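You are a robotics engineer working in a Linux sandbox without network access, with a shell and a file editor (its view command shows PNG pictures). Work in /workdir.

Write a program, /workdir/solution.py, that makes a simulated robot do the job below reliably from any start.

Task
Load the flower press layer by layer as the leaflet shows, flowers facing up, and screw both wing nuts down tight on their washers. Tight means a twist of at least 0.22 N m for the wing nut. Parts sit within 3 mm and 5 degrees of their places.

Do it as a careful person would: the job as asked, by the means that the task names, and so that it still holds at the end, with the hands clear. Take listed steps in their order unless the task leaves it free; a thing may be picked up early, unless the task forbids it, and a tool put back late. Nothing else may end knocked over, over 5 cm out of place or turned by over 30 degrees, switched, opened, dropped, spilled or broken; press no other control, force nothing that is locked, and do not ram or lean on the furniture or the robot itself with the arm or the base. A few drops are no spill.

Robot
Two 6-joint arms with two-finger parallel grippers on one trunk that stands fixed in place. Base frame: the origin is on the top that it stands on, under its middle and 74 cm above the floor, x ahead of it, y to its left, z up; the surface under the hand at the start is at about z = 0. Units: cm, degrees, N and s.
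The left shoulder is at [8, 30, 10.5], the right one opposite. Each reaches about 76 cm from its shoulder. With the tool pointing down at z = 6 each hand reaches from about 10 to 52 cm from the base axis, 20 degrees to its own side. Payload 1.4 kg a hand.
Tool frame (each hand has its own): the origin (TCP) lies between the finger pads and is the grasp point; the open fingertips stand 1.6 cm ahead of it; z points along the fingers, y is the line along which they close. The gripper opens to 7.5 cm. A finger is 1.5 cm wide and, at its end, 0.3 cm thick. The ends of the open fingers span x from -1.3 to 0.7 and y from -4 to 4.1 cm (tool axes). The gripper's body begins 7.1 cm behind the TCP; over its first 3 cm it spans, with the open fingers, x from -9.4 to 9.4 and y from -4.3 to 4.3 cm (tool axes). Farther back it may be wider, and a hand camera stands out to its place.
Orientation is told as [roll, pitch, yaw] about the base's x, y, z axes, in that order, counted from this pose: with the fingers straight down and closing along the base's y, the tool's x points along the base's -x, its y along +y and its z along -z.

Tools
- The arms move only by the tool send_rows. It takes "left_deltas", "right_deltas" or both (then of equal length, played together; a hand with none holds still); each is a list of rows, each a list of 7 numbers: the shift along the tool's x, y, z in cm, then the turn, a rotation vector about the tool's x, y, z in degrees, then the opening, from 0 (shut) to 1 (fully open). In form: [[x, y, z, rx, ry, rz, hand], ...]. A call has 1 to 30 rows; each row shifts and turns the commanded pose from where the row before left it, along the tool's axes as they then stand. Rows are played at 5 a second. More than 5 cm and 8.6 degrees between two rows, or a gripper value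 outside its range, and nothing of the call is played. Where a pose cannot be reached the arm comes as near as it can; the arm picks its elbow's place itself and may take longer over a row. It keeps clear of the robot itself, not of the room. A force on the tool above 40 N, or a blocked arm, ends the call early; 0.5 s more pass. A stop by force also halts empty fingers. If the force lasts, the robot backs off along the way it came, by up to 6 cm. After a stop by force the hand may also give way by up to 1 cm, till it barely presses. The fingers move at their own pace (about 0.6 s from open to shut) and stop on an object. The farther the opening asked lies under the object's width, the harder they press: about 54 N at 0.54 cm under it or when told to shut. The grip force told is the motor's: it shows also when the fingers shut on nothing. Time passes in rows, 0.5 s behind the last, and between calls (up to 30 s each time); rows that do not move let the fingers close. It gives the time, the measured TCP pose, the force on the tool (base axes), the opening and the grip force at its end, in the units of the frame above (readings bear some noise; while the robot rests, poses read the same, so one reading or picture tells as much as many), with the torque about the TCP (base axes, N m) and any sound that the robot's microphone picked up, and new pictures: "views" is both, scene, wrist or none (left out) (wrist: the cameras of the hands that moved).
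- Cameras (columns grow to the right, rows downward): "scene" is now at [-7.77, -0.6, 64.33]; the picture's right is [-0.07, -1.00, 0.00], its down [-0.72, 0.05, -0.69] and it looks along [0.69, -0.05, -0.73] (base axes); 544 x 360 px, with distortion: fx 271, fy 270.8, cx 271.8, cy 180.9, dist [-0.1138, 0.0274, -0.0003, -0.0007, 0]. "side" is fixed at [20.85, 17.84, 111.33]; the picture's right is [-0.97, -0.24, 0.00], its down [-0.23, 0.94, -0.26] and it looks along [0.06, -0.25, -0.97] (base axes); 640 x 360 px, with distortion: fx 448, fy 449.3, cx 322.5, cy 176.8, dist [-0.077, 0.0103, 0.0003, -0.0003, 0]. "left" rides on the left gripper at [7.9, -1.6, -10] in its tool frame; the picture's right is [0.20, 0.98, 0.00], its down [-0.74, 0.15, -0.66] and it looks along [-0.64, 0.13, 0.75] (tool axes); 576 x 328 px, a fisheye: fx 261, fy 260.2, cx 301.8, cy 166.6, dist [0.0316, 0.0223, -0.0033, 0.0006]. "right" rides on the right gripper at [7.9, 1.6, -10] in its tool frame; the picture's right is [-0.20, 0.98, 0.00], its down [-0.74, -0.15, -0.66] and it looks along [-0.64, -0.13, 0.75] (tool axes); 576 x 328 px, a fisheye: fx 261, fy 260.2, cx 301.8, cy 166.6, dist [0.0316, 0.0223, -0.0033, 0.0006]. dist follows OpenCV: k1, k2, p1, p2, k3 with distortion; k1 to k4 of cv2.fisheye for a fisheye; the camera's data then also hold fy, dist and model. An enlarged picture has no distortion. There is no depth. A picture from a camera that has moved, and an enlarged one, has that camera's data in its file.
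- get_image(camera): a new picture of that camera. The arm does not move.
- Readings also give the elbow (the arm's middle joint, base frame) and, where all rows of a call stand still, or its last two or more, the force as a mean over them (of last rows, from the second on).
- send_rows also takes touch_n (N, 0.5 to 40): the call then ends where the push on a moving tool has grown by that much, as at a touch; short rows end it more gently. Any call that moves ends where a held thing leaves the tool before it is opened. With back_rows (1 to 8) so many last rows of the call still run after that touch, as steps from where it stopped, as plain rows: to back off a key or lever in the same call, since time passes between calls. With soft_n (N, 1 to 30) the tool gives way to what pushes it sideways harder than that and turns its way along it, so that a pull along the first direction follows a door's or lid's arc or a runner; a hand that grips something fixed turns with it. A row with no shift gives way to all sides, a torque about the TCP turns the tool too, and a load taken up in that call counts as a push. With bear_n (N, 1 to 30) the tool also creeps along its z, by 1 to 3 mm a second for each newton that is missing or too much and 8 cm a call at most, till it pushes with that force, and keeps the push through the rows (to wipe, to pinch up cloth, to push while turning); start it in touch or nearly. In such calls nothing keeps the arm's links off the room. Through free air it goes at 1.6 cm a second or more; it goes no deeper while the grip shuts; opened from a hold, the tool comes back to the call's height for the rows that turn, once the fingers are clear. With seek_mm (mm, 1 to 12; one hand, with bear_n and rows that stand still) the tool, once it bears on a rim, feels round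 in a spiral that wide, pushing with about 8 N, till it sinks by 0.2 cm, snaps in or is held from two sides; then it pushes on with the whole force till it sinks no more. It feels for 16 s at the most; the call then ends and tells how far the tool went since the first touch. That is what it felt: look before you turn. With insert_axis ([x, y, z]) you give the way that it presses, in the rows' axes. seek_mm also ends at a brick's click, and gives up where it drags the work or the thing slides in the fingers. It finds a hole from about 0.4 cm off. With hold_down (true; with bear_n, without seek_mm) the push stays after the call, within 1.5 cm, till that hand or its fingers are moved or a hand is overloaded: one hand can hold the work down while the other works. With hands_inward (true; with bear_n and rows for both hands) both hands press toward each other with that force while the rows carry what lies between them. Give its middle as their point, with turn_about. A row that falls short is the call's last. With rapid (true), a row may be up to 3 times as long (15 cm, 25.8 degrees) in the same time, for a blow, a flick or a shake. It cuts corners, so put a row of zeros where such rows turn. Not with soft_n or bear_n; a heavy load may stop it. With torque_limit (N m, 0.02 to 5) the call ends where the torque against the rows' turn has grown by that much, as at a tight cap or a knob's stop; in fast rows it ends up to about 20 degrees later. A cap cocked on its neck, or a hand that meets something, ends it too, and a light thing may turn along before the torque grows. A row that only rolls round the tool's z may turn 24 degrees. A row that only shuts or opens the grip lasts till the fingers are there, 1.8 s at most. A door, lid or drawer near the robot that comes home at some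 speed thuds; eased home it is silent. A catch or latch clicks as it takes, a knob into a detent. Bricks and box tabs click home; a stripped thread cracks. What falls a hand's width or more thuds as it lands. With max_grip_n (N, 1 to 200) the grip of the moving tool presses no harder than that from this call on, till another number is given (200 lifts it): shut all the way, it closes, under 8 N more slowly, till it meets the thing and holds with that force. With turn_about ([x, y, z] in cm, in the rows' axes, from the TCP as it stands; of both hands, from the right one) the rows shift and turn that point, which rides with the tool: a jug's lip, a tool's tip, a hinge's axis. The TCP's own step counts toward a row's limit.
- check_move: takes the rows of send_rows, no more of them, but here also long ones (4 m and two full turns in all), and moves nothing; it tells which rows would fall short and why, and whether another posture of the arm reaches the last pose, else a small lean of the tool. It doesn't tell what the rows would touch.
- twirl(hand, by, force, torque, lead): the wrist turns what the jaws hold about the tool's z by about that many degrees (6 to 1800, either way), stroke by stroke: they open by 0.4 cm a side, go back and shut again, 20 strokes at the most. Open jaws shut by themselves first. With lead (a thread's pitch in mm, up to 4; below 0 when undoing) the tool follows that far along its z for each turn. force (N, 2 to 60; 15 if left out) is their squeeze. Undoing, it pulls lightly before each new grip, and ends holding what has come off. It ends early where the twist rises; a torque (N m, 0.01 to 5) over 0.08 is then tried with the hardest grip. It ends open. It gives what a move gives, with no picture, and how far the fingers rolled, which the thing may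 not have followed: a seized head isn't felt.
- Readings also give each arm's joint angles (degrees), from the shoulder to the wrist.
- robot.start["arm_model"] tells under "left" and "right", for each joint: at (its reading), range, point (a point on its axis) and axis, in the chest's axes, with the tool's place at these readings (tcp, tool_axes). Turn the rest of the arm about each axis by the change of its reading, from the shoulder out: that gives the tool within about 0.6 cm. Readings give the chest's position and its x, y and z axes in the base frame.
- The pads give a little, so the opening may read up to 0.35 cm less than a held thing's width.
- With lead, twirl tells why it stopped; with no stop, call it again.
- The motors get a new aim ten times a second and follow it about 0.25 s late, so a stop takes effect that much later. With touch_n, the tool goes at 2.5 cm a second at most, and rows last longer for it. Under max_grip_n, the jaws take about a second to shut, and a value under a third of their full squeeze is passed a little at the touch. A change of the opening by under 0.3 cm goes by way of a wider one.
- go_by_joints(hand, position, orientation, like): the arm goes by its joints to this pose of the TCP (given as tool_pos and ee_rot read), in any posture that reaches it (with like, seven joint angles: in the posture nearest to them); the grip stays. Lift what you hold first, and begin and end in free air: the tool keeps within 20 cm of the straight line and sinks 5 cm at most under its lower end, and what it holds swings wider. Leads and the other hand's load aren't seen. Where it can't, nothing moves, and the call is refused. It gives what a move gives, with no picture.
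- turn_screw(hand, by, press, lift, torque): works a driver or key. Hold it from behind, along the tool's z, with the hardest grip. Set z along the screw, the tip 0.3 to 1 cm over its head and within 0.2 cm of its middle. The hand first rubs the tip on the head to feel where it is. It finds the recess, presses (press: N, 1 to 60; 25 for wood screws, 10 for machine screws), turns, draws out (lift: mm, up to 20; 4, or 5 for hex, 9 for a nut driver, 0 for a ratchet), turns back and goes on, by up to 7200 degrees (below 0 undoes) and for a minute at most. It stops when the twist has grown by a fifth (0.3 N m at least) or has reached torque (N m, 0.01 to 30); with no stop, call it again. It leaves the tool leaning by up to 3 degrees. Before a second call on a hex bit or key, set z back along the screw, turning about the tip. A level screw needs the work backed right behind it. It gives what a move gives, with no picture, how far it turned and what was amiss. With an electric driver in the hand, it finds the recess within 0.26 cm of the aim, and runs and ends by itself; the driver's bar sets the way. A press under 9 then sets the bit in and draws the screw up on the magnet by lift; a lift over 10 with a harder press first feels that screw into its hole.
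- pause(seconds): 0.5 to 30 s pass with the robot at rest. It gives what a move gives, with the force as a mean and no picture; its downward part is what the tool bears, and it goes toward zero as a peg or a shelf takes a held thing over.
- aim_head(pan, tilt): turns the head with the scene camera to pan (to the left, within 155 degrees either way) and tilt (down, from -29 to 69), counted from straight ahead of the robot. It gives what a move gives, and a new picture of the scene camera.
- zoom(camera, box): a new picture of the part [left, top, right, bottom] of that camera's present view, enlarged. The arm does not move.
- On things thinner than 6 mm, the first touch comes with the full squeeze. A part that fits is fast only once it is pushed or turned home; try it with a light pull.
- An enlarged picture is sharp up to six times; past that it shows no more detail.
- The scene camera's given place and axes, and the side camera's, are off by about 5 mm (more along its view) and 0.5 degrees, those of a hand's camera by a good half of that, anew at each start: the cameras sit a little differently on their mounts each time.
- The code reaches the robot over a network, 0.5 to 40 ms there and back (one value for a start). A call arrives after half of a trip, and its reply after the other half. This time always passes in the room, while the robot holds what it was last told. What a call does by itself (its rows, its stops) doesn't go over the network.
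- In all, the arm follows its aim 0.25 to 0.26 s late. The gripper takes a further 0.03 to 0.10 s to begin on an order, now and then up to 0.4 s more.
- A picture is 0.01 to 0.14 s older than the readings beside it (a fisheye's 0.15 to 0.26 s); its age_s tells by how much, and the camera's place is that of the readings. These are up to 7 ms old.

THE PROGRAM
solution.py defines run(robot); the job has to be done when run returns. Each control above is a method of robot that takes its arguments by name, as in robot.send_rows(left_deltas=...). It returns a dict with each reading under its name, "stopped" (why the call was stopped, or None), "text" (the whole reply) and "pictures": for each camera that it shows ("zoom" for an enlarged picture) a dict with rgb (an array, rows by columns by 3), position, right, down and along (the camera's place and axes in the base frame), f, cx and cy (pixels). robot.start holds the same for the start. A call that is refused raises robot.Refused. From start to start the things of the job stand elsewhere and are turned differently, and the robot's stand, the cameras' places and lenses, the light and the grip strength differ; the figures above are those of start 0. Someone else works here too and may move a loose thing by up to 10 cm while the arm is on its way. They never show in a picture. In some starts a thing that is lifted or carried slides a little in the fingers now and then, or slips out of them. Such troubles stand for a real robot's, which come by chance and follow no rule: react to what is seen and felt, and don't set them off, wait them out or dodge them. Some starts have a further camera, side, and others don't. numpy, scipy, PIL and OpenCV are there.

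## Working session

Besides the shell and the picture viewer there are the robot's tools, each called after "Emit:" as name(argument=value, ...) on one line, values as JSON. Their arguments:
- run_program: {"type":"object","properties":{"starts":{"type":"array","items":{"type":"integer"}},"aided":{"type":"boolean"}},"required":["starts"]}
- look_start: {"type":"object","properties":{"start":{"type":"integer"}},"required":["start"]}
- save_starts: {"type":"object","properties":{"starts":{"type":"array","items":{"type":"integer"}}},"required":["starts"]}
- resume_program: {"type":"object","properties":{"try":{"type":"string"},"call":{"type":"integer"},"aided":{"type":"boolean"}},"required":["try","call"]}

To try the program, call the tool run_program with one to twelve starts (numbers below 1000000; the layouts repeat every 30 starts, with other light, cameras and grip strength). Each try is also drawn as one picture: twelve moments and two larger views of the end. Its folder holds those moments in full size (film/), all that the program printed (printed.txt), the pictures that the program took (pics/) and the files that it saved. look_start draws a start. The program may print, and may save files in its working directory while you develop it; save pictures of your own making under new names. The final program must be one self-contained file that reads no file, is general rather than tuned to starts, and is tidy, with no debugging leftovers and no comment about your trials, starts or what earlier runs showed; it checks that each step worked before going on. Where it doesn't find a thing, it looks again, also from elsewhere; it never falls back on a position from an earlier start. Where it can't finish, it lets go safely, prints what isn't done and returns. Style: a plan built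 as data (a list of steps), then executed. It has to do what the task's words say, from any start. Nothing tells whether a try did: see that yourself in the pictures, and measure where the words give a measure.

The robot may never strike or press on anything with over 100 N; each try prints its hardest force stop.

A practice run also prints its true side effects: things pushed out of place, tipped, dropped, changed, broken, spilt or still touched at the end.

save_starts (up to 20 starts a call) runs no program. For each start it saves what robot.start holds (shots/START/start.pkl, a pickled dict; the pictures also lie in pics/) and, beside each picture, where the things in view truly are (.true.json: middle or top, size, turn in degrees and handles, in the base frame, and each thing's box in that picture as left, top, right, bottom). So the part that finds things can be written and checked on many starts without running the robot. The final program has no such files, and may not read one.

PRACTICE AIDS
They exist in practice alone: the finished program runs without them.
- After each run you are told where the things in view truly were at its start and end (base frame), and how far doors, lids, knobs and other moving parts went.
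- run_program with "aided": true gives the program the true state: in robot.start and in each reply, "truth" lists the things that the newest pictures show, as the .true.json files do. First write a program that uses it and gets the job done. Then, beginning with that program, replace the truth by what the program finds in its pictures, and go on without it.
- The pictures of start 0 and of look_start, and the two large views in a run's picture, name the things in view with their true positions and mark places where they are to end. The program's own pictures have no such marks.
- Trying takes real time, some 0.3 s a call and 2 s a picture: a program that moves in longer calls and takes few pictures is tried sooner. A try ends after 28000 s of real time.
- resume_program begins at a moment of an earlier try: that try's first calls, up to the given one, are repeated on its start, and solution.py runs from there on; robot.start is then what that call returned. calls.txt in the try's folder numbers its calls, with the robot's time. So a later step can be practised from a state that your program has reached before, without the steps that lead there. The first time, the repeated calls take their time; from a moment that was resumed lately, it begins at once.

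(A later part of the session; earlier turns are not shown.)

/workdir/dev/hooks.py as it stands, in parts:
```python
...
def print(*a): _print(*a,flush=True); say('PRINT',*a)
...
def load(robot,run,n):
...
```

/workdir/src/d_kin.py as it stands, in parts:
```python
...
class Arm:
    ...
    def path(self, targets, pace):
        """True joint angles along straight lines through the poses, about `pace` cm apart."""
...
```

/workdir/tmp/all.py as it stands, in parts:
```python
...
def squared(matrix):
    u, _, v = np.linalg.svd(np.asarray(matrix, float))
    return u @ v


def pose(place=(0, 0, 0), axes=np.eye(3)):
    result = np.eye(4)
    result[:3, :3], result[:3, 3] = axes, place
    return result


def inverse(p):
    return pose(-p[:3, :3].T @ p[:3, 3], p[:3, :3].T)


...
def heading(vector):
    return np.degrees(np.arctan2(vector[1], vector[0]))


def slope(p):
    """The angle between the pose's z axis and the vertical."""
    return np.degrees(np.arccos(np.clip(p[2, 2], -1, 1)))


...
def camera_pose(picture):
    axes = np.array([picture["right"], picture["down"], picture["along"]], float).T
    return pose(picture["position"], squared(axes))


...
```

Emit:
run_program(starts=[3001,3004,3008,3009,3014,3016,3018,3021,3024,3025,3027,3029])

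```text
start 3001: the program ran to its end; ended at 1430 s after 773 calls; force stops 0; side effects: none; picture: runs/041_start3001/film.png
truly, at the start (base frame, cm): press card middle [30.7, 22.5, 2.8], turned -90.0 degrees; yellow flower sheet middle [38.9, -28.5, 2.8], turned -90.0 degrees; white blotter middle [38.9, 22.5, 2.8], turned -90.0 degrees; press card middle [22.5, -28.5, 2.8], turned -90.0 degrees; blue flower sheet middle [22.5, 22.5, 2.8], turned -90.0 degrees; white blotter middle [47.1, 22.5, 2.8], turned -90.0 degrees; press plate middle [30.7, -28.5, 3.2], turned -90.0 degrees; press washer middle [26.5, 0.0, 2.9], turned -90.0 degrees; press washer middle [26.5, -6.0, 2.9], turned -90.0 degrees; wing nut middle [22.8, 5.5, 2.9], turned 138.0 degrees; wing nut middle [15.5, -16.1, 0.7], turned -9.0 degrees; flower press leaflet middle [63.0, 27.0, 13.3], turned -90.0 degrees; yellow painting shirt middle [62.1, -18.9, 3.8], its own corners (two of the hem, then the upper outer ends) [[64.4, -15.9, 0.5], [63.4, -21.7, 0.5], [65.3, -28.4, 0.5], [57.8, -13.9, 0.5]], the middle of its top edge [61.7, -22.4, 6.4], 18% lying open; washing basket middle [62.7, -20.0, 3.0], turned -90.0 degrees; press base middle [37.5, -3.0, 5.1], turned -90.0 degrees; drawing board middle [34.5, -3.0, 1.5], turned -90.0 degrees
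truly, at the end (base frame, cm): press card middle [37.4, -3.0, 4.0], turned -90.0 degrees; yellow flower sheet middle [37.6, -3.0, 4.4], turned -90.0 degrees; white blotter middle [37.5, -3.0, 4.8], turned -90.0 degrees; press card middle [37.6, -3.0, 5.2], turned -91.0 degrees; blue flower sheet middle [37.5, -2.9, 5.6], turned -90.0 degrees; white blotter middle [37.6, -2.9, 6.0], turned -90.0 degrees; press plate middle [37.4, -2.9, 6.8], turned -90.0 degrees; press washer middle [37.5, 4.3, 7.5], turned -90.0 degrees; press washer middle [37.5, -10.2, 7.5], turned -91.0 degrees; wing nut middle [37.6, 4.4, 8.7], turned -97.0 degrees; wing nut middle [37.4, -10.2, 8.7], turned 156.0 degrees; flower press leaflet middle [63.0, 27.0, 13.3], turned -90.0 degrees; washing basket middle [62.7, -49.0, 3.0], turned -90.0 degrees; blue painting shirt middle [63.3, -50.1, 3.8], its own corners (two of the hem, then the upper outer ends) [[61.0, -53.1, 0.5], [62.0, -47.3, 0.5], [60.1, -40.6, 0.5], [67.6, -55.1, 0.5]], the middle of its top edge [63.7, -46.6, 6.4], 17% lying open; yellow painting shirt middle [62.1, -18.9, 3.8], its own corners (two of the hem, then the upper outer ends) [[64.4, -15.9, 0.5], [63.4, -21.7, 0.5], [65.3, -28.4, 0.5], [57.8, -13.9, 0.5]], the middle of its top edge [61.7, -22.4, 6.4], 18% lying open; washing basket middle [62.7, -20.0, 3.0], turned -90.0 degrees
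lay yellow sheet: the yellow sheet is no longer held as it was.
The left nut is tight; the wrist read 0.54 N m.
The right nut is tight; the wrist read 0.56 N m.

start 3004: the program ran to its end; ended at 1340 s after 704 calls; force stops 0; side effects: none; picture: runs/041_start3004/film.png
truly, at the start (base frame, cm): press card middle [30.7, 22.5, 2.8], turned -90.0 degrees; yellow flower sheet middle [38.9, -28.5, 2.8], turned -90.0 degrees; white blotter middle [38.9, 22.5, 2.8], turned -90.0 degrees; press card middle [22.5, -28.5, 2.8], turned -90.0 degrees; blue flower sheet middle [22.5, 22.5, 2.8], turned -90.0 degrees; white blotter middle [47.1, 22.5, 2.8], turned -90.0 degrees; press plate middle [30.7, -28.5, 3.2], turned -90.0 degrees; press washer middle [26.5, 0.0, 2.9], turned -90.0 degrees; press washer middle [26.5, -6.0, 2.9], turned -90.0 degrees; wing nut middle [18.6, 8.8, 2.9], turned -139.0 degrees; wing nut middle [28.7, -15.6, 2.9], turned -40.0 degrees; flower press leaflet middle [63.2, 27.7, 13.3], turned -90.0 degrees; yellow painting shirt middle [62.1, -18.9, 3.8], its own corners (two of the hem, then the upper outer ends) [[64.4, -15.9, 0.5], [63.4, -21.7, 0.5], [65.3, -28.4, 0.5], [57.8, -13.9, 0.5]], the middle of its top edge [61.7, -22.4, 6.4], 18% lying open; washing basket middle [62.7, -20.0, 3.0], turned -90.0 degrees; press base middle [37.5, -3.0, 5.1], turned -90.0 degrees; drawing board middle [34.5, -3.0, 1.5], turned -90.0 degrees
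truly, at the end (base frame, cm): press card middle [37.5, -2.8, 4.0], turned -90.0 degrees; yellow flower sheet middle [37.5, -2.8, 4.4], turned -90.0 degrees; white blotter middle [37.5, -2.8, 4.8], turned -90.0 degrees; press card middle [37.6, -2.8, 5.2], turned -90.0 degrees; blue flower sheet middle [37.4, -2.8, 5.6], turned -90.0 degrees; white blotter middle [37.6, -2.8, 6.0], turned -90.0 degrees; press plate middle [37.4, -2.9, 6.8], turned -90.0 degrees; press washer middle [37.5, 4.4, 7.5], turned -93.0 degrees; press washer middle [37.5, -10.2, 7.5], turned -88.0 degrees; wing nut middle [37.6, 4.4, 8.7], turned -92.0 degrees; wing nut middle [37.5, -10.2, 8.7], turned -23.0 degrees; flower press leaflet middle [63.2, 27.7, 13.3], turned -90.0 degrees; washing basket middle [62.7, -49.0, 3.0], turned -90.0 degrees; blue painting shirt middle [63.3, -50.1, 3.8], its own corners (two of the hem, then the upper outer ends) [[61.0, -53.1, 0.5], [62.0, -47.3, 0.5], [60.1, -40.6, 0.5], [67.6, -55.1, 0.5]], the middle of its top edge [63.7, -46.6, 6.4], 17% lying open; yellow painting shirt middle [62.1, -18.9, 3.8], its own corners (two of the hem, then the upper outer ends) [[64.4, -15.9, 0.5], [63.4, -21.7, 0.5], [65.3, -28.4, 0.5], [57.8, -13.9, 0.5]], the middle of its top edge [61.7, -22.4, 6.4], 18% lying open; washing basket middle [62.7, -20.0, 3.0], turned -90.0 degrees
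The left nut is tight; the wrist read 0.53 N m.
The right nut is tight; the wrist read 0.54 N m.

start 3008: the program ran to its end; ended at 1147 s after 603 calls; force stops 0; side effects: none; picture: runs/041_start3008/film.png
truly, at the start (base frame, cm): press card middle [30.7, 22.5, 2.8], turned -90.0 degrees; yellow flower sheet middle [38.9, -28.5, 2.8], turned -90.0 degrees; white blotter middle [38.9, 22.5, 2.8], turned -90.0 degrees; press card middle [22.5, -28.5, 2.8], turned -90.0 degrees; blue flower sheet middle [22.5, 22.5, 2.8], turned -90.0 degrees; white blotter middle [47.1, 22.5, 2.8], turned -90.0 degrees; press plate middle [30.7, -28.5, 3.2], turned -90.0 degrees; press washer middle [26.5, 0.0, 2.9], turned -90.0 degrees; press washer middle [26.5, -6.0, 2.9], turned -90.0 degrees; wing nut middle [24.0, 8.6, 2.9], turned 161.0 degrees; wing nut middle [29.0, -16.2, 2.9], turned -4.0 degrees; flower press leaflet middle [62.3, 25.3, 13.3], turned -90.0 degrees; yellow painting shirt middle [62.1, -18.9, 3.8], its own corners (two of the hem, then the upper outer ends) [[64.4, -15.9, 0.5], [63.4, -21.7, 0.5], [65.3, -28.4, 0.5], [57.8, -13.9, 0.5]], the middle of its top edge [61.7, -22.4, 6.4], 18% lying open; washing basket middle [62.7, -20.0, 3.0], turned -90.0 degrees; press base middle [37.5, -3.0, 5.1], turned -90.0 degrees; drawing board middle [34.5, -3.0, 1.5], turned -90.0 degrees
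truly, at the end (base frame, cm): press card middle [37.6, -2.9, 4.0], turned -90.0 degrees; yellow flower sheet middle [37.5, -2.9, 4.4], turned -90.0 degrees; white blotter middle [37.5, -3.0, 4.8], turned -90.0 degrees; press card middle [37.5, -3.0, 5.2], turned -90.0 degrees; blue flower sheet middle [37.5, -2.9, 5.6], turned -90.0 degrees; white blotter middle [37.5, -2.8, 6.0], turned -90.0 degrees; press plate middle [37.5, -3.0, 6.8], turned -90.0 degrees; press washer middle [37.5, 4.3, 7.5], turned -92.0 degrees; press washer middle [37.4, -10.3, 7.5], turned -88.0 degrees; wing nut middle [37.6, 4.4, 8.7], turned 89.0 degrees; wing nut middle [37.5, -10.2, 8.7], turned -20.0 degrees; flower press leaflet middle [62.3, 25.3, 13.3], turned -90.0 degrees; washing basket middle [62.7, -49.0, 3.0], turned -90.0 degrees; blue painting shirt middle [63.3, -50.1, 3.8], its own corners (two of the hem, then the upper outer ends) [[61.0, -53.1, 0.5], [62.0, -47.3, 0.5], [60.1, -40.6, 0.5], [67.6, -55.1, 0.5]], the middle of its top edge [63.7, -46.6, 6.4], 17% lying open; yellow painting shirt middle [62.1, -18.9, 3.8], its own corners (two of the hem, then the upper outer ends) [[64.4, -15.9, 0.5], [63.4, -21.7, 0.5], [65.3, -28.4, 0.5], [57.8, -13.9, 0.5]], the middle of its top edge [61.7, -22.4, 6.4], 18% lying open; washing basket middle [62.7, -20.0, 3.0], turned -90.0 degrees
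The left nut is tight; the wrist read 0.56 N m.
The right nut is tight; the wrist read 0.54 N m.

start 3009: the program ran to its end; ended at 1139 s after 614 calls; force stops 0; side effects: none; picture: runs/041_start3009/film.png
truly, at the start (base frame, cm): press card middle [30.7, 22.5, 2.8], turned -90.0 degrees; yellow flower sheet middle [38.9, -28.5, 2.8], turned -90.0 degrees; white blotter middle [38.9, 22.5, 2.8], turned -90.0 degrees; press card middle [22.5, -28.5, 2.8], turned -90.0 degrees; blue flower sheet middle [22.5, 22.5, 2.8], turned -90.0 degrees; white blotter middle [47.1, 22.5, 2.8], turned -90.0 degrees; press plate middle [30.7, -28.5, 3.2], turned -90.0 degrees; press washer middle [26.5, 0.0, 2.9], turned -90.0 degrees; press washer middle [26.5, -6.0, 2.9], turned -90.0 degrees; wing nut middle [26.5, 6.0, 2.9], turned 0.0 degrees; wing nut middle [18.3, -15.4, 2.9], turned 51.0 degrees; flower press leaflet middle [62.7, 29.4, 13.3], turned -91.0 degrees; yellow painting shirt middle [62.1, -18.9, 3.8], its own corners (two of the hem, then the upper outer ends) [[64.4, -15.9, 0.5], [63.4, -21.7, 0.5], [65.3, -28.4, 0.5], [57.8, -13.9, 0.5]], the middle of its top edge [61.7, -22.4, 6.4], 18% lying open; washing basket middle [62.7, -20.0, 3.0], turned -90.0 degrees; press base middle [37.5, -3.0, 5.1], turned -90.0 degrees; drawing board middle [34.5, -3.0, 1.5], turned -90.0 degrees
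truly, at the end (base frame, cm): press card middle [37.6, -2.9, 4.0], turned -91.0 degrees; yellow flower sheet middle [37.4, -2.9, 4.4], turned -91.0 degrees; white blotter middle [37.5, -2.8, 4.8], turned -90.0 degrees; press card middle [37.4, -2.9, 5.2], turned -91.0 degrees; blue flower sheet middle [37.5, -2.9, 5.6], turned -90.0 degrees; white blotter middle [37.4, -2.8, 6.0], turned -90.0 degrees; press plate middle [37.4, -3.0, 6.8], turned -91.0 degrees; press washer middle [37.5, 4.4, 7.5], turned -92.0 degrees; press washer middle [37.4, -10.2, 7.5], turned -89.0 degrees; wing nut middle [37.6, 4.4, 8.7], turned 91.0 degrees; wing nut middle [37.4, -10.2, 8.7], turned -24.0 degrees; flower press leaflet middle [62.7, 29.4, 13.3], turned -91.0 degrees; washing basket middle [62.7, -49.0, 3.0], turned -90.0 degrees; blue painting shirt middle [63.3, -50.1, 3.8], its own corners (two of the hem, then the upper outer ends) [[61.0, -53.1, 0.5], [62.0, -47.3, 0.5], [60.1, -40.6, 0.5], [67.6, -55.1, 0.5]], the middle of its top edge [63.7, -46.6, 6.4], 17% lying open; yellow painting shirt middle [62.1, -18.9, 3.8], its own corners (two of the hem, then the upper outer ends) [[64.4, -15.9, 0.5], [63.4, -21.7, 0.5], [65.3, -28.4, 0.5], [57.8, -13.9, 0.5]], the middle of its top edge [61.7, -22.4, 6.4], 18% lying open; washing basket middle [62.7, -20.0, 3.0], turned -90.0 degrees
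The left nut is tight; the wrist read 0.53 N m.
The right nut is tight; the wrist read 0.59 N m.

start 3014: the program ran to its end; ended at 1261 s after 680 calls; force stops 0; side effects: none; picture: runs/041_start3014/film.png
truly, at the start (base frame, cm): press card middle [30.7, 22.5, 2.8], turned -90.0 degrees; yellow flower sheet middle [38.9, -28.5, 2.8], turned -90.0 degrees; white blotter middle [38.9, 22.5, 2.8], turned -90.0 degrees; press card middle [22.5, -28.5, 2.8], turned -90.0 degrees; blue flower sheet middle [22.5, 22.5, 2.8], turned -90.0 degrees; white blotter middle [47.1, 22.5, 2.8], turned -90.0 degrees; press plate middle [30.7, -28.5, 3.2], turned -90.0 degrees; press washer middle [26.5, 0.0, 2.9], turned -90.0 degrees; press washer middle [26.5, -6.0, 2.9], turned -90.0 degrees; wing nut middle [18.2, 6.4, 2.9], turned 163.0 degrees; wing nut middle [13.6, -8.9, 1.1], turned 173.0 degrees; flower press leaflet middle [63.0, 27.0, 13.3], turned -90.0 degrees; yellow painting shirt middle [62.1, -18.9, 3.8], its own corners (two of the hem, then the upper outer ends) [[64.4, -15.9, 0.5], [63.4, -21.7, 0.5], [65.3, -28.4, 0.5], [57.8, -13.9, 0.5]], the middle of its top edge [61.7, -22.4, 6.4], 18% lying open; washing basket middle [62.7, -20.0, 3.0], turned -90.0 degrees; press base middle [37.5, -3.0, 5.1], turned -90.0 degrees; drawing board middle [34.5, -3.0, 1.5], turned -90.0 degrees
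truly, at the end (base frame, cm): press card middle [37.5, -3.0, 4.0], turned -90.0 degrees; yellow flower sheet middle [37.6, -2.9, 4.4], turned -90.0 degrees; white blotter middle [37.6, -3.0, 4.8], turned -91.0 degrees; press card middle [37.4, -3.0, 5.2], turned -91.0 degrees; blue flower sheet middle [37.5, -3.0, 5.6], turned -91.0 degrees; white blotter middle [37.5, -2.9, 6.0], turned -90.0 degrees; press plate middle [37.5, -3.1, 6.8], turned -91.0 degrees; press washer middle [37.6, 4.3, 7.5], turned -93.0 degrees; press washer middle [37.5, -10.2, 7.5], turned -88.0 degrees; wing nut middle [37.6, 4.3, 8.7], turned -92.0 degrees; wing nut middle [37.4, -10.3, 8.7], turned 159.0 degrees; flower press leaflet middle [63.0, 27.0, 13.3], turned -90.0 degrees; washing basket middle [62.7, -49.0, 3.0], turned -90.0 degrees; blue painting shirt middle [63.3, -50.1, 3.8], its own corners (two of the hem, then the upper outer ends) [[61.0, -53.1, 0.5], [62.0, -47.3, 0.5], [60.1, -40.6, 0.5], [67.6, -55.1, 0.5]], the middle of its top edge [63.7, -46.6, 6.4], 17% lying open; yellow painting shirt middle [62.1, -18.9, 3.8], its own corners (two of the hem, then the upper outer ends) [[64.4, -15.9, 0.5], [63.4, -21.7, 0.5], [65.3, -28.4, 0.5], [57.8, -13.9, 0.5]], the middle of its top edge [61.7, -22.4, 6.4], 18% lying open; washing basket middle [62.7, -20.0, 3.0], turned -90.0 degrees
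The left nut is tight; the wrist read 0.62 N m.
The right nut is tight; the wrist read 0.53 N m.

start 3016: the program ran to its end; ended at 1169 s after 624 calls; force stops 0; side effects: none; picture: runs/041_start3016/film.png
truly, at the start (base frame, cm): press card middle [30.7, 22.5, 2.8], turned -90.0 degrees; yellow flower sheet middle [38.9, -28.5, 2.8], turned -90.0 degrees; white blotter middle [38.9, 22.5, 2.8], turned -90.0 degrees; press card middle [22.5, -28.5, 2.8], turned -90.0 degrees; blue flower sheet middle [22.5, 22.5, 2.8], turned -90.0 degrees; white blotter middle [47.1, 22.5, 2.8], turned -90.0 degrees; press plate middle [30.7, -28.5, 3.2], turned -90.0 degrees; press washer middle [26.5, 0.0, 2.9], turned -90.0 degrees; press washer middle [26.5, -6.0, 2.9], turned -90.0 degrees; wing nut middle [28.7, 8.6, 2.9], turned -7.0 degrees; wing nut middle [27.8, -16.2, 2.9], turned 122.0 degrees; flower press leaflet middle [63.0, 27.0, 13.3], turned -90.0 degrees; yellow painting shirt middle [62.1, -18.9, 3.8], its own corners (two of the hem, then the upper outer ends) [[64.4, -15.9, 0.5], [63.4, -21.7, 0.5], [65.3, -28.4, 0.5], [57.8, -13.9, 0.5]], the middle of its top edge [61.7, -22.4, 6.4], 18% lying open; washing basket middle [62.7, -20.0, 3.0], turned -90.0 degrees; press base middle [37.5, -3.0, 5.1], turned -90.0 degrees; drawing board middle [34.5, -3.0, 1.5], turned -90.0 degrees
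truly, at the end (base frame, cm): press card middle [37.4, -2.9, 4.0], turned -90.0 degrees; yellow flower sheet middle [37.4, -2.9, 4.4], turned -90.0 degrees; white blotter middle [37.4, -2.9, 4.8], turned -90.0 degrees; press card middle [37.4, -2.9, 5.2], turned -90.0 degrees; blue flower sheet middle [37.5, -2.9, 5.6], turned -90.0 degrees; white blotter middle [37.6, -2.9, 6.0], turned -90.0 degrees; press plate middle [37.4, -2.9, 6.8], turned -90.0 degrees; press washer middle [37.5, 4.4, 7.5], turned -89.0 degrees; press washer middle [37.5, -10.2, 7.5], turned -91.0 degrees; wing nut middle [37.6, 4.3, 8.7], turned 86.0 degrees; wing nut middle [37.4, -10.3, 8.7], turned 157.0 degrees; flower press leaflet middle [63.0, 27.0, 13.3], turned -90.0 degrees; washing basket middle [62.7, -49.0, 3.0], turned -90.0 degrees; blue painting shirt middle [63.3, -50.1, 3.8], its own corners (two of the hem, then the upper outer ends) [[61.0, -53.1, 0.5], [62.0, -47.3, 0.5], [60.1, -40.6, 0.5], [67.6, -55.1, 0.5]], the middle of its top edge [63.7, -46.6, 6.4], 17% lying open; yellow painting shirt middle [62.1, -18.9, 3.8], its own corners (two of the hem, then the upper outer ends) [[64.4, -15.9, 0.5], [63.4, -21.7, 0.5], [65.3, -28.4, 0.5], [57.8, -13.9, 0.5]], the middle of its top edge [61.7, -22.4, 6.4], 18% lying open; washing basket middle [62.7, -20.0, 3.0], turned -90.0 degrees
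The left nut is tight; the wrist read 0.52 N m.
The right nut is tight; the wrist read 0.50 N m.

start 3018: the program ran to its end; ended at 1178 s after 622 calls; force stops 0; side effects: none; picture: runs/041_start3018/film.png
truly, at the start (base frame, cm): press card middle [30.7, 22.5, 2.8], turned -90.0 degrees; yellow flower sheet middle [38.9, -28.5, 2.8], turned -90.0 degrees; white blotter middle [38.9, 22.5, 2.8], turned -90.0 degrees; press card middle [22.5, -28.5, 2.8], turned -90.0 degrees; blue flower sheet middle [22.5, 22.5, 2.8], turned -90.0 degrees; white blotter middle [47.1, 22.5, 2.8], turned -90.0 degrees; press plate middle [30.7, -28.5, 3.2], turned -90.0 degrees; press washer middle [26.5, 0.0, 2.9], turned -90.0 degrees; press washer middle [26.5, -6.0, 2.9], turned -90.0 degrees; wing nut middle [18.5, 2.1, 2.9], turned -132.0 degrees; wing nut middle [12.6, -13.4, 1.1], turned -103.0 degrees; flower press leaflet middle [63.0, 27.0, 13.3], turned -90.0 degrees; yellow painting shirt middle [62.1, -18.9, 3.8], its own corners (two of the hem, then the upper outer ends) [[64.4, -15.9, 0.5], [63.4, -21.7, 0.5], [65.3, -28.4, 0.5], [57.8, -13.9, 0.5]], the middle of its top edge [61.7, -22.4, 6.4], 18% lying open; washing basket middle [62.7, -20.0, 3.0], turned -90.0 degrees; press base middle [37.5, -3.0, 5.1], turned -90.0 degrees; drawing board middle [34.5, -3.0, 1.5], turned -90.0 degrees
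truly, at the end (base frame, cm): press card middle [37.5, -3.0, 4.0], turned -90.0 degrees; yellow flower sheet middle [37.5, -3.0, 4.4], turned -90.0 degrees; white blotter middle [37.5, -3.0, 4.8], turned -90.0 degrees; press card middle [37.6, -3.0, 5.2], turned -90.0 degrees; blue flower sheet middle [37.5, -3.0, 5.6], turned -90.0 degrees; white blotter middle [37.5, -3.0, 6.0], turned -90.0 degrees; press plate middle [37.5, -3.0, 6.8], turned -90.0 degrees; press washer middle [37.5, 4.2, 7.5], turned -90.0 degrees; press washer middle [37.4, -10.3, 7.5], turned -89.0 degrees; wing nut middle [37.6, 4.3, 8.7], turned -89.0 degrees; wing nut middle [37.5, -10.3, 8.7], turned 161.0 degrees; flower press leaflet middle [63.0, 27.0, 13.3], turned -90.0 degrees; washing basket middle [62.7, -49.0, 3.0], turned -90.0 degrees; blue painting shirt middle [63.3, -50.1, 3.8], its own corners (two of the hem, then the upper outer ends) [[61.0, -53.1, 0.5], [62.0, -47.3, 0.5], [60.1, -40.6, 0.5], [67.6, -55.1, 0.5]], the middle of its top edge [63.7, -46.6, 6.4], 17% lying open; yellow painting shirt middle [62.1, -18.9, 3.8], its own corners (two of the hem, then the upper outer ends) [[64.4, -15.9, 0.5], [63.4, -21.7, 0.5], [65.3, -28.4, 0.5], [57.8, -13.9, 0.5]], the middle of its top edge [61.7, -22.4, 6.4], 18% lying open; washing basket middle [62.7, -20.0, 3.0], turned -90.0 degrees
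The left nut is tight; the wrist read 0.52 N m.
The right nut is tight; the wrist read 0.52 N m.

start 3021: the program ran to its end; ended at 1149 s after 606 calls; force stops 0; side effects: none; picture: runs/041_start3021/film.png
truly, at the start (base frame, cm): press card middle [30.7, 22.5, 2.8], turned -90.0 degrees; yellow flower sheet middle [38.9, -28.5, 2.8], turned -90.0 degrees; white blotter middle [38.9, 22.5, 2.8], turned -90.0 degrees; press card middle [22.5, -28.5, 2.8], turned -90.0 degrees; blue flower sheet middle [22.5, 22.5, 2.8], turned -90.0 degrees; white blotter middle [47.1, 22.5, 2.8], turned -90.0 degrees; press plate middle [30.7, -28.5, 3.2], turned -90.0 degrees; press washer middle [26.5, 0.0, 2.9], turned -90.0 degrees; press washer middle [26.5, -6.0, 2.9], turned -90.0 degrees; wing nut middle [26.6, 9.9, 2.9], turned -157.0 degrees; wing nut middle [15.4, -14.7, 1.1], turned 83.0 degrees; flower press leaflet middle [62.9, 28.9, 13.3], turned -91.0 degrees; yellow painting shirt middle [62.1, -18.9, 3.8], its own corners (two of the hem, then the upper outer ends) [[64.4, -15.9, 0.5], [63.4, -21.7, 0.5], [65.3, -28.4, 0.5], [57.8, -13.9, 0.5]], the middle of its top edge [61.7, -22.4, 6.4], 18% lying open; washing basket middle [62.7, -20.0, 3.0], turned -90.0 degrees; press base middle [37.5, -3.0, 5.1], turned -90.0 degrees; drawing board middle [34.5, -3.0, 1.5], turned -90.0 degrees
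truly, at the end (base frame, cm): press card middle [37.6, -2.9, 4.0], turned -90.0 degrees; yellow flower sheet middle [37.5, -2.9, 4.4], turned -90.0 degrees; white blotter middle [37.4, -2.9, 4.8], turned -90.0 degrees; press card middle [37.6, -2.9, 5.2], turned -90.0 degrees; blue flower sheet middle [37.6, -2.8, 5.6], turned -90.0 degrees; white blotter middle [37.5, -2.9, 6.0], turned -90.0 degrees; press plate middle [37.6, -3.0, 6.8], turned -90.0 degrees; press washer middle [37.5, 4.3, 7.5], turned -90.0 degrees; press washer middle [37.5, -10.3, 7.5], turned -89.0 degrees; wing nut middle [37.6, 4.4, 8.7], turned -95.0 degrees; wing nut middle [37.4, -10.2, 8.7], turned 161.0 degrees; flower press leaflet middle [62.9, 28.9, 13.3], turned -91.0 degrees; washing basket middle [62.7, -49.0, 3.0], turned -90.0 degrees; blue painting shirt middle [63.3, -50.1, 3.8], its own corners (two of the hem, then the upper outer ends) [[61.0, -53.1, 0.5], [62.0, -47.3, 0.5], [60.1, -40.6, 0.5], [67.6, -55.1, 0.5]], the middle of its top edge [63.7, -46.6, 6.4], 17% lying open; yellow painting shirt middle [62.1, -18.9, 3.8], its own corners (two of the hem, then the upper outer ends) [[64.4, -15.9, 0.5], [63.4, -21.7, 0.5], [65.3, -28.4, 0.5], [57.8, -13.9, 0.5]], the middle of its top edge [61.7, -22.4, 6.4], 18% lying open; washing basket middle [62.7, -20.0, 3.0], turned -90.0 degrees
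The left nut is tight; the wrist read 0.54 N m.
The right nut is tight; the wrist read 0.56 N m.

start 3024: the program ran to its end; ended at 1220 s after 655 calls; force stops 0; side effects: none; picture: runs/041_start3024/film.png
truly, at the start (base frame, cm): press card middle [30.7, 22.5, 2.8], turned -90.0 degrees; yellow flower sheet middle [38.9, -28.5, 2.8], turned -90.0 degrees; white blotter middle [38.9, 22.5, 2.8], turned -90.0 degrees; press card middle [22.5, -28.5, 2.8], turned -90.0 degrees; blue flower sheet middle [22.5, 22.5, 2.8], turned -90.0 degrees; white blotter middle [47.1, 22.5, 2.8], turned -90.0 degrees; press plate middle [30.7, -28.5, 3.2], turned -90.0 degrees; press washer middle [26.5, 0.0, 2.9], turned -90.0 degrees; press washer middle [26.5, -6.0, 2.9], turned -90.0 degrees; wing nut middle [19.9, 9.2, 2.9], turned -16.0 degrees; wing nut middle [15.6, -12.4, 1.1], turned -27.0 degrees; flower press leaflet middle [62.8, 27.8, 13.3], turned -89.0 degrees; yellow painting shirt middle [62.1, -18.9, 3.8], its own corners (two of the hem, then the upper outer ends) [[64.4, -15.9, 0.5], [63.4, -21.7, 0.5], [65.3, -28.4, 0.5], [57.8, -13.9, 0.5]], the middle of its top edge [61.7, -22.4, 6.4], 18% lying open; washing basket middle [62.7, -20.0, 3.0], turned -90.0 degrees; press base middle [37.5, -3.0, 5.1], turned -90.0 degrees; drawing board middle [34.5, -3.0, 1.5], turned -90.0 degrees
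truly, at the end (base frame, cm): press card middle [37.6, -2.9, 4.0], turned -91.0 degrees; yellow flower sheet middle [37.6, -3.1, 4.4], turned -91.0 degrees; white blotter middle [37.5, -3.1, 4.8], turned -91.0 degrees; press card middle [37.5, -3.1, 5.2], turned -91.0 degrees; blue flower sheet middle [37.4, -2.9, 5.6], turned -91.0 degrees; white blotter middle [37.5, -3.0, 6.0], turned -91.0 degrees; press plate middle [37.5, -2.9, 6.8], turned -91.0 degrees; press washer middle [37.6, 4.3, 7.5], turned -93.0 degrees; press washer middle [37.4, -10.2, 7.5], turned -89.0 degrees; wing nut middle [37.6, 4.3, 8.7], turned 86.0 degrees; wing nut middle [37.4, -10.3, 8.7], turned -21.0 degrees; flower press leaflet middle [62.8, 27.8, 13.3], turned -89.0 degrees; washing basket middle [62.7, -49.0, 3.0], turned -90.0 degrees; blue painting shirt middle [63.3, -50.1, 3.8], its own corners (two of the hem, then the upper outer ends) [[61.0, -53.1, 0.5], [62.0, -47.3, 0.5], [60.1, -40.6, 0.5], [67.6, -55.1, 0.5]], the middle of its top edge [63.7, -46.6, 6.4], 17% lying open; yellow painting shirt middle [62.1, -18.9, 3.8], its own corners (two of the hem, then the upper outer ends) [[64.4, -15.9, 0.5], [63.4, -21.7, 0.5], [65.3, -28.4, 0.5], [57.8, -13.9, 0.5]], the middle of its top edge [61.7, -22.4, 6.4], 18% lying open; washing basket middle [62.7, -20.0, 3.0], turned -90.0 degrees
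The left nut is tight; the wrist read 0.59 N m.
The right nut is tight; the wrist read 0.54 N m.

start 3025: the program ran to its end; ended at 1392 s after 791 calls; force stops 0; side effects: none; picture: runs/041_start3025/film.png
truly, at the start (base frame, cm): press card middle [25.7, 17.5, 2.8], turned -90.0 degrees; yellow flower sheet middle [33.9, -33.5, 2.8], turned -90.0 degrees; white blotter middle [33.9, 17.5, 2.8], turned -90.0 degrees; press card middle [17.5, -33.5, 2.8], turned -90.0 degrees; blue flower sheet middle [17.5, 17.5, 2.8], turned -90.0 degrees; white blotter middle [42.1, 17.5, 2.8], turned -90.0 degrees; press plate middle [25.7, -33.5, 3.2], turned -90.0 degrees; press washer middle [21.5, -5.0, 2.9], turned -90.0 degrees; press washer middle [21.5, -11.0, 2.9], turned -90.0 degrees; wing nut middle [11.1, -1.6, 1.1], turned -56.0 degrees; wing nut middle [15.7, -17.1, 2.9], turned -54.0 degrees; flower press leaflet middle [57.3, 22.4, 13.3], turned -90.0 degrees; yellow painting shirt middle [57.1, -23.9, 3.8], its own corners (two of the hem, then the upper outer ends) [[59.4, -20.9, 0.5], [58.4, -26.7, 0.5], [60.3, -33.4, 0.5], [52.8, -18.9, 0.5]], the middle of its top edge [56.7, -27.4, 6.4], 18% lying open; washing basket middle [57.7, -25.0, 3.0], turned -90.0 degrees; press base middle [32.5, -8.0, 5.1], turned -90.0 degrees; drawing board middle [29.5, -8.0, 1.5], turned -90.0 degrees
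truly, at the end (base frame, cm): press card middle [32.5, -8.0, 4.0], turned -91.0 degrees; yellow flower sheet middle [32.4, -7.9, 4.4], turned -91.0 degrees; white blotter middle [32.5, -8.0, 4.8], turned -91.0 degrees; press card middle [32.4, -8.0, 5.2], turned 89.0 degrees; blue flower sheet middle [32.5, -8.1, 5.6], turned -91.0 degrees; white blotter middle [32.5, -8.1, 6.0], turned -91.0 degrees; press plate middle [32.5, -8.1, 6.8], turned -91.0 degrees; press washer middle [32.5, -0.7, 7.5], turned -89.0 degrees; press washer middle [32.5, -15.3, 7.5], turned -92.0 degrees; wing nut middle [32.4, -15.3, 8.7], turned -27.0 degrees; wing nut middle [32.6, -0.7, 8.7], turned -4.0 degrees; flower press leaflet middle [57.3, 22.4, 13.3], turned -90.0 degrees; washing basket middle [57.7, -54.0, 3.0], turned -90.0 degrees; blue painting shirt middle [58.3, -55.1, 3.8], its own corners (two of the hem, then the upper outer ends) [[56.0, -58.1, 0.5], [57.0, -52.3, 0.5], [55.1, -45.6, 0.5], [62.6, -60.1, 0.5]], the middle of its top edge [58.7, -51.6, 6.4], 17% lying open; yellow painting shirt middle [57.1, -23.9, 3.8], its own corners (two of the hem, then the upper outer ends) [[59.4, -20.9, 0.5], [58.4, -26.7, 0.5], [60.3, -33.4, 0.5], [52.8, -18.9, 0.5]], the middle of its top edge [56.7, -27.4, 6.4], 18% lying open; washing basket middle [57.7, -25.0, 3.0], turned -90.0 degrees
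screw_on nut: the nut is not where it was.
The left nut is tight; the wrist read 0.56 N m.
The right nut is tight; the wrist read 0.57 N m.

start 3027: the program ran to its end; ended at 840 s after 490 calls; force stops 0; side effects: press nut1 is still touched; picture: runs/041_start3027/film.png
truly, at the start (base frame, cm): press card middle [30.7, 22.5, 2.8], turned -90.0 degrees; yellow flower sheet middle [38.9, -28.5, 2.8], turned -90.0 degrees; white blotter middle [38.9, 22.5, 2.8], turned -90.0 degrees; press card middle [22.5, -28.5, 2.8], turned -90.0 degrees; blue flower sheet middle [22.5, 22.5, 2.8], turned -90.0 degrees; white blotter middle [47.1, 22.5, 2.8], turned -90.0 degrees; press plate middle [30.7, -28.5, 3.2], turned -90.0 degrees; press washer middle [26.5, 0.0, 2.9], turned -90.0 degrees; press washer middle [26.5, -6.0, 2.9], turned -90.0 degrees; wing nut middle [15.8, 7.7, 1.1], turned 32.0 degrees; wing nut middle [13.9, -14.5, 1.1], turned 168.0 degrees; flower press leaflet middle [62.9, 29.0, 13.3], turned -90.0 degrees; yellow painting shirt middle [62.1, -18.9, 3.8], its own corners (two of the hem, then the upper outer ends) [[64.4, -15.9, 0.5], [63.4, -21.7, 0.5], [65.3, -28.4, 0.5], [57.8, -13.9, 0.5]], the middle of its top edge [61.7, -22.4, 6.4], 18% lying open; washing basket middle [62.7, -20.0, 3.0], turned -90.0 degrees; press base middle [37.5, -3.0, 5.1], turned -90.0 degrees; drawing board middle [34.5, -3.0, 1.5], turned -90.0 degrees
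truly, at the end (base frame, cm): press card middle [30.0, -33.5, 6.1], turned -54.0 degrees; yellow flower sheet middle [30.1, -33.5, 6.5], turned -54.0 degrees; white blotter middle [30.1, -33.3, 6.9], turned -54.0 degrees; press card middle [30.1, -33.2, 7.3], turned -54.0 degrees; blue flower sheet middle [30.1, -33.1, 7.6], turned -54.0 degrees; white blotter middle [30.1, -33.0, 8.0], turned -54.0 degrees; press plate middle [30.1, -32.9, 8.8], turned -54.0 degrees; press washer middle [26.0, -26.9, 8.1], turned -55.0 degrees; press washer middle [34.4, -38.4, 10.9], turned -55.0 degrees; wing nut middle [26.0, -26.5, 9.3], turned 156.0 degrees; wing nut middle [34.4, -38.0, 12.7], turned 90.0 degrees; press base middle [30.1, -33.3, 7.2], turned -54.0 degrees; flower press leaflet middle [62.9, 29.0, 13.3], turned -90.0 degrees; washing basket middle [62.7, -49.0, 3.0], turned -90.0 degrees; blue painting shirt middle [63.3, -50.1, 3.8], its own corners (two of the hem, then the upper outer ends) [[61.0, -53.1, 0.5], [62.0, -47.3, 0.5], [60.1, -40.6, 0.5], [67.6, -55.1, 0.5]], the middle of its top edge [63.7, -46.6, 6.4], 17% lying open; yellow painting shirt middle [62.1, -18.9, 3.8], its own corners (two of the hem, then the upper outer ends) [[64.4, -15.9, 0.5], [63.4, -21.7, 0.5], [65.3, -28.4, 0.5], [57.8, -13.9, 0.5]], the middle of its top edge [61.7, -22.4, 6.4], 18% lying open
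screw_on nut: the right hand is not lined up.
screw_on nut: the right arm did not get through.
screw_on nut: the press does not stand in its guides.
screw_on nut: the press does not stand in its guides.
screw_on nut: the press does not stand in its guides.
screw_on nut: the press does not stand in its guides.
screw_on nut: the press does not stand in its guides.
screw_on nut: the press does not stand in its guides.
screw_on nut: the press does not stand in its guides.
Stopped: gave up after 9 tries. Not done: screw_on nut, tighten nut, tighten nut

start 3029: the program ran to its end; ended at 1128 s after 599 calls; force stops 0; side effects: none; picture: runs/041_start3029/film.png
truly, at the start (base frame, cm): press card middle [30.7, 22.5, 2.8], turned -90.0 degrees; yellow flower sheet middle [38.9, -28.5, 2.8], turned -90.0 degrees; white blotter middle [38.9, 22.5, 2.8], turned -90.0 degrees; press card middle [22.5, -28.5, 2.8], turned -90.0 degrees; blue flower sheet middle [22.5, 22.5, 2.8], turned -90.0 degrees; white blotter middle [47.1, 22.5, 2.8], turned -90.0 degrees; press plate middle [30.7, -28.5, 3.2], turned -90.0 degrees; press washer middle [26.5, 0.0, 2.9], turned -90.0 degrees; press washer middle [26.5, -6.0, 2.9], turned -90.0 degrees; wing nut middle [16.8, 5.1, 1.1], turned 102.0 degrees; wing nut middle [20.7, -7.7, 2.9], turned 15.0 degrees; flower press leaflet middle [62.5, 24.3, 13.3], turned -91.0 degrees; yellow painting shirt middle [62.1, -18.9, 3.8], its own corners (two of the hem, then the upper outer ends) [[64.4, -15.9, 0.5], [63.4, -21.7, 0.5], [65.3, -28.4, 0.5], [57.8, -13.9, 0.5]], the middle of its top edge [61.7, -22.4, 6.4], 18% lying open; washing basket middle [62.7, -20.0, 3.0], turned -90.0 degrees; press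 base middle [37.5, -3.0, 5.1], turned -90.0 degrees; drawing board middle [34.5, -3.0, 1.5], turned -90.0 degrees
truly, at the end (base frame, cm): press card middle [37.5, -2.9, 4.0], turned -91.0 degrees; yellow flower sheet middle [37.5, -2.9, 4.4], turned -90.0 degrees; white blotter middle [37.5, -2.9, 4.8], turned -90.0 degrees; press card middle [37.5, -2.9, 5.2], turned -90.0 degrees; blue flower sheet middle [37.4, -3.0, 5.6], turned -90.0 degrees; white blotter middle [37.4, -2.8, 6.0], turned -90.0 degrees; press plate middle [37.4, -2.9, 6.8], turned -90.0 degrees; press washer middle [37.5, 4.3, 7.5], turned -90.0 degrees; press washer middle [37.4, -10.2, 7.5], turned -91.0 degrees; wing nut middle [37.6, 4.4, 8.7], turned -89.0 degrees; wing nut middle [37.4, -10.2, 8.7], turned -18.0 degrees; flower press leaflet middle [62.5, 24.3, 13.3], turned -91.0 degrees; washing basket middle [62.7, -49.0, 3.0], turned -90.0 degrees; blue painting shirt middle [63.3, -50.1, 3.8], its own corners (two of the hem, then the upper outer ends) [[61.0, -53.1, 0.5], [62.0, -47.3, 0.5], [60.1, -40.6, 0.5], [67.6, -55.1, 0.5]], the middle of its top edge [63.7, -46.6, 6.4], 17% lying open; yellow painting shirt middle [62.1, -18.9, 3.8], its own corners (two of the hem, then the upper outer ends) [[64.4, -15.9, 0.5], [63.4, -21.7, 0.5], [65.3, -28.4, 0.5], [57.8, -13.9, 0.5]], the middle of its top edge [61.7, -22.4, 6.4], 18% lying open; washing basket middle [62.7, -20.0, 3.0], turned -90.0 degrees
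The left nut is tight; the wrist read 0.54 N m.
The right nut is tight; the wrist read 0.55 N m.
```

View /workdir/runs/041_start3027/film.png

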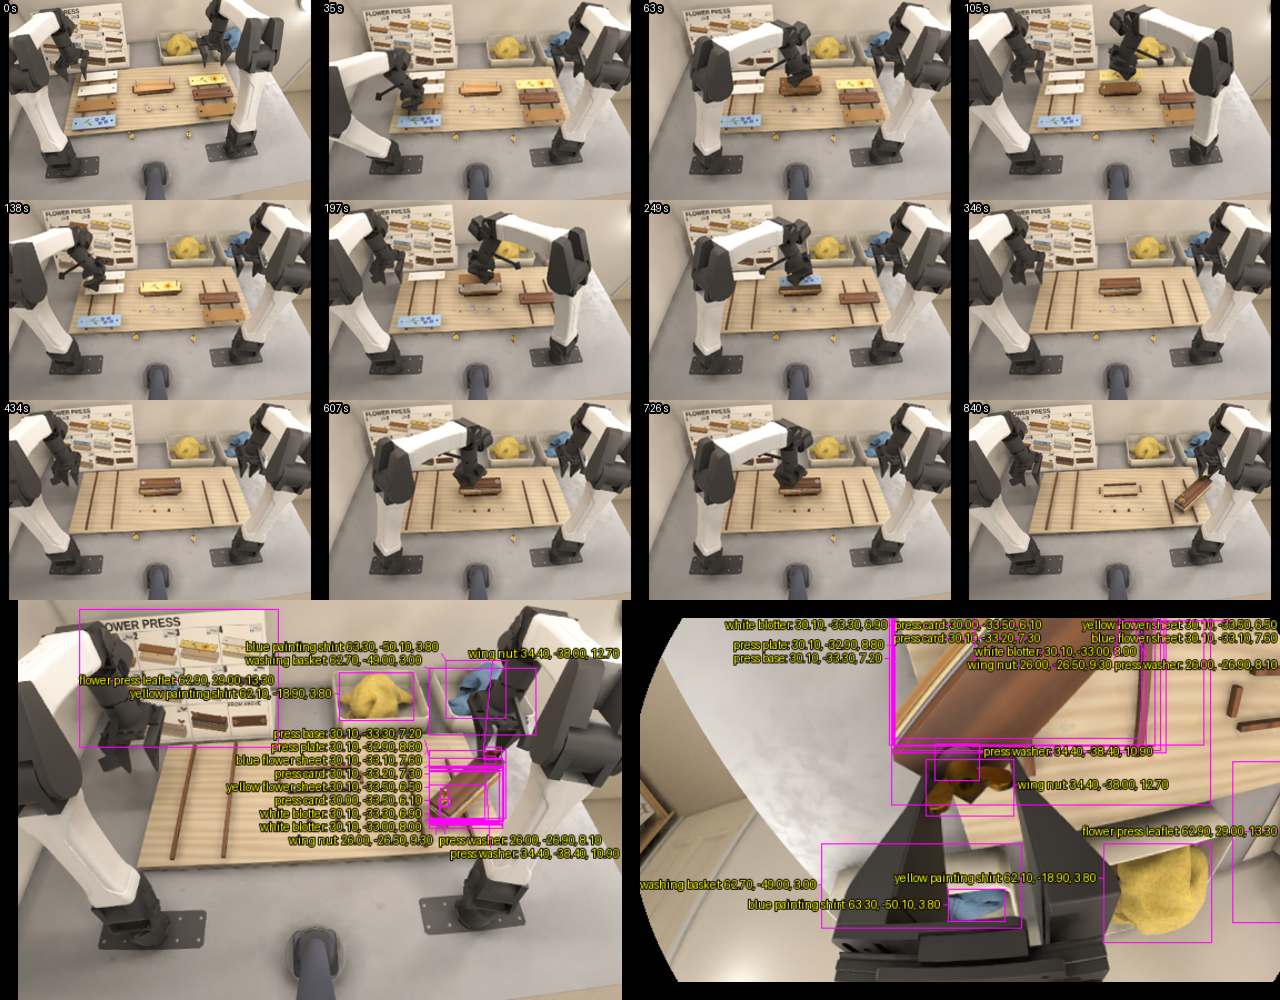

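```bash
cd /workdir/runs/041_start3027 && ls; ls pics | tail -40 | tr '\n' ' '; sed -n '425,490p' calls.txt | cut -c1-160 | tr '\n' ';'
```

```text
calls.txt
film
film.png
pics
printed.txt
solution.py
499_right.json 499_right.png 500_zoom.json 500_zoom.png 501_zoom.json 501_zoom.png 503_right.json 503_right.png 504_zoom.json 504_zoom.png 505_zoom.json 505_zoom.png 513_zoom.json 513_zoom.png 514_zoom.json 514_zoom.png 517_zoom.json 517_zoom.png 518_zoom.json 518_zoom.png 521_zoom.json 521_zoom.png 522_zoom.json 522_zoom.png 525_zoom.json 525_zoom.png 526_zoom.json 526_zoom.png 529_zoom.json 529_zoom.png 530_zoom.json 530_zoom.png 533_zoom.json 533_zoom.png 534_zoom.json 534_zoom.png 537_zoom.json 537_zoom.png 538_zoom.json 538_zoom.png 425 762.8 s send_rows;426 762.8 s get_image;427 763.0 s zoom;428 763.0 s zoom;429 764.2 s go_by_joints;430 768.8 s send_rows;431 768.8 s zoom;432 769.5 s check_move;433 769.6 s check_move;434 775.3 s send_rows;435 777.6 s send_rows;436 777.7 s get_image;437 778.7 s zoom;438 780.5 s send_rows;439 782.8 s send_rows;440 782.8 s get_image;441 783.0 s zoom;442 785.1 s send_rows;443 786.8 s send_rows;444 792.2 s send_rows;445 794.5 s send_rows;446 794.5 s get_image;447 794.7 s zoom;448 794.7 s zoom;449 797.5 s send_rows;450 797.5 s get_image;451 797.6 s zoom;452 797.7 s zoom;453 801.0 s send_rows;454 801.0 s get_image;455 801.1 s zoom;456 801.1 s zoom;457 806.8 s send_rows;458 809.1 s send_rows;459 809.9 s go_by_joints;460 811.6 s send_rows;461 813.1 s send_rows;462 817.9 s send_rows;463 817.9 s zoom;464 817.9 s zoom;465 819.5 s send_rows;466 821.0 s send_rows;467 821.0 s zoom;468 821.0 s zoom;469 822.6 s send_rows;470 824.1 s send_rows;471 824.1 s zoom;472 824.1 s zoom;473 825.7 s send_rows;474 827.2 s send_rows;475 827.2 s zoom;476 827.2 s zoom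;477 828.8 s send_rows;478 830.3 s send_rows;479 830.3 s zoom;480 830.4 s zoom;481 831.9 s send_rows;482 833.4 s send_rows;483 833.4 s zoom;484 833.5 s zoom;485 835.0 s send_rows;486 836.5 s send_rows;487 836.6 s zoom;488 836.6 s zoom;489 838.1 s send_rows;490 839.7 s send_rows;
```

```bash
cd /workdir/runs/041_start3027/pics && ls *.png | tail -32 | head -18 | tr '\n' ' ' && python3 - <<'EOF'
import cv2,numpy as np,glob,json
fs=sorted(glob.glob('*.png'))[-32:-14]
fs=[f for f in fs if 'zoom' in f][-9:]
ims=[]
for f in fs:
    i=cv2.resize(cv2.imread(f),(480,320)); j=json.load(open(f[:-3]+'json')); cv2.putText(i,f,(4,18),0,.6,(0,0,255),2); ims.append(i)
cv2.imwrite('/workdir/tmp/s.png',np.vstack([np.hstack(ims[i:i+3]) for i in (0,3,6)]))
import sys; sys.path.insert(0,'/workdir'); import solution as S
for f in sorted(glob.glob('*right.json'))[-6:]:
    j=json.load(open(f)); cam=S.camera_pose(j); 
    mount=S.pose([7.9,1.6,-10],S.squared(np.array([[-.2,.98,0],[-.74,-.15,-.66],[-.64,-.13,.75]]).T))
    t=cam@S.inverse(mount); print(f,t[:3,3].round(2),'z',t[:3,2].round(2),'lean',round(180-S.slope(t),1),'yaw',round(S.heading(t[:3,1])-90))
EOF
```

```text
456_zoom.png 474_left.png 475_zoom.png 476_zoom.png 480_zoom.png 485_right.png 486_zoom.png 489_right.png 490_zoom.png 495_right.png 496_zoom.png 497_zoom.png 499_right.png 500_zoom.png 501_zoom.png 503_right.png 504_zoom.png 505_zoom.png 299_right.json [ 37.36 -10.07  12.48] z [ 0.04  0.08 -1.  ] lean 5.1 yaw -46
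485_right.json [ 13.36 -13.9    5.37] z [-0.03 -0.11 -0.99] lean 6.8 yaw 77
489_right.json [ 12.71 -13.36   2.99] z [-0.05 -0.12 -0.99] lean 7.5 yaw 77
495_right.json [37.04 -9.46 12.42] z [ 0.11 -0.09 -0.99] lean 8.2 yaw -240
499_right.json [36.93 -9.42 11.34] z [ 0.13 -0.09 -0.99] lean 9.3 yaw -239
503_right.json [36.9  -9.46 10.47] z [ 0.13 -0.1  -0.99] lean 9.1 yaw -239
```

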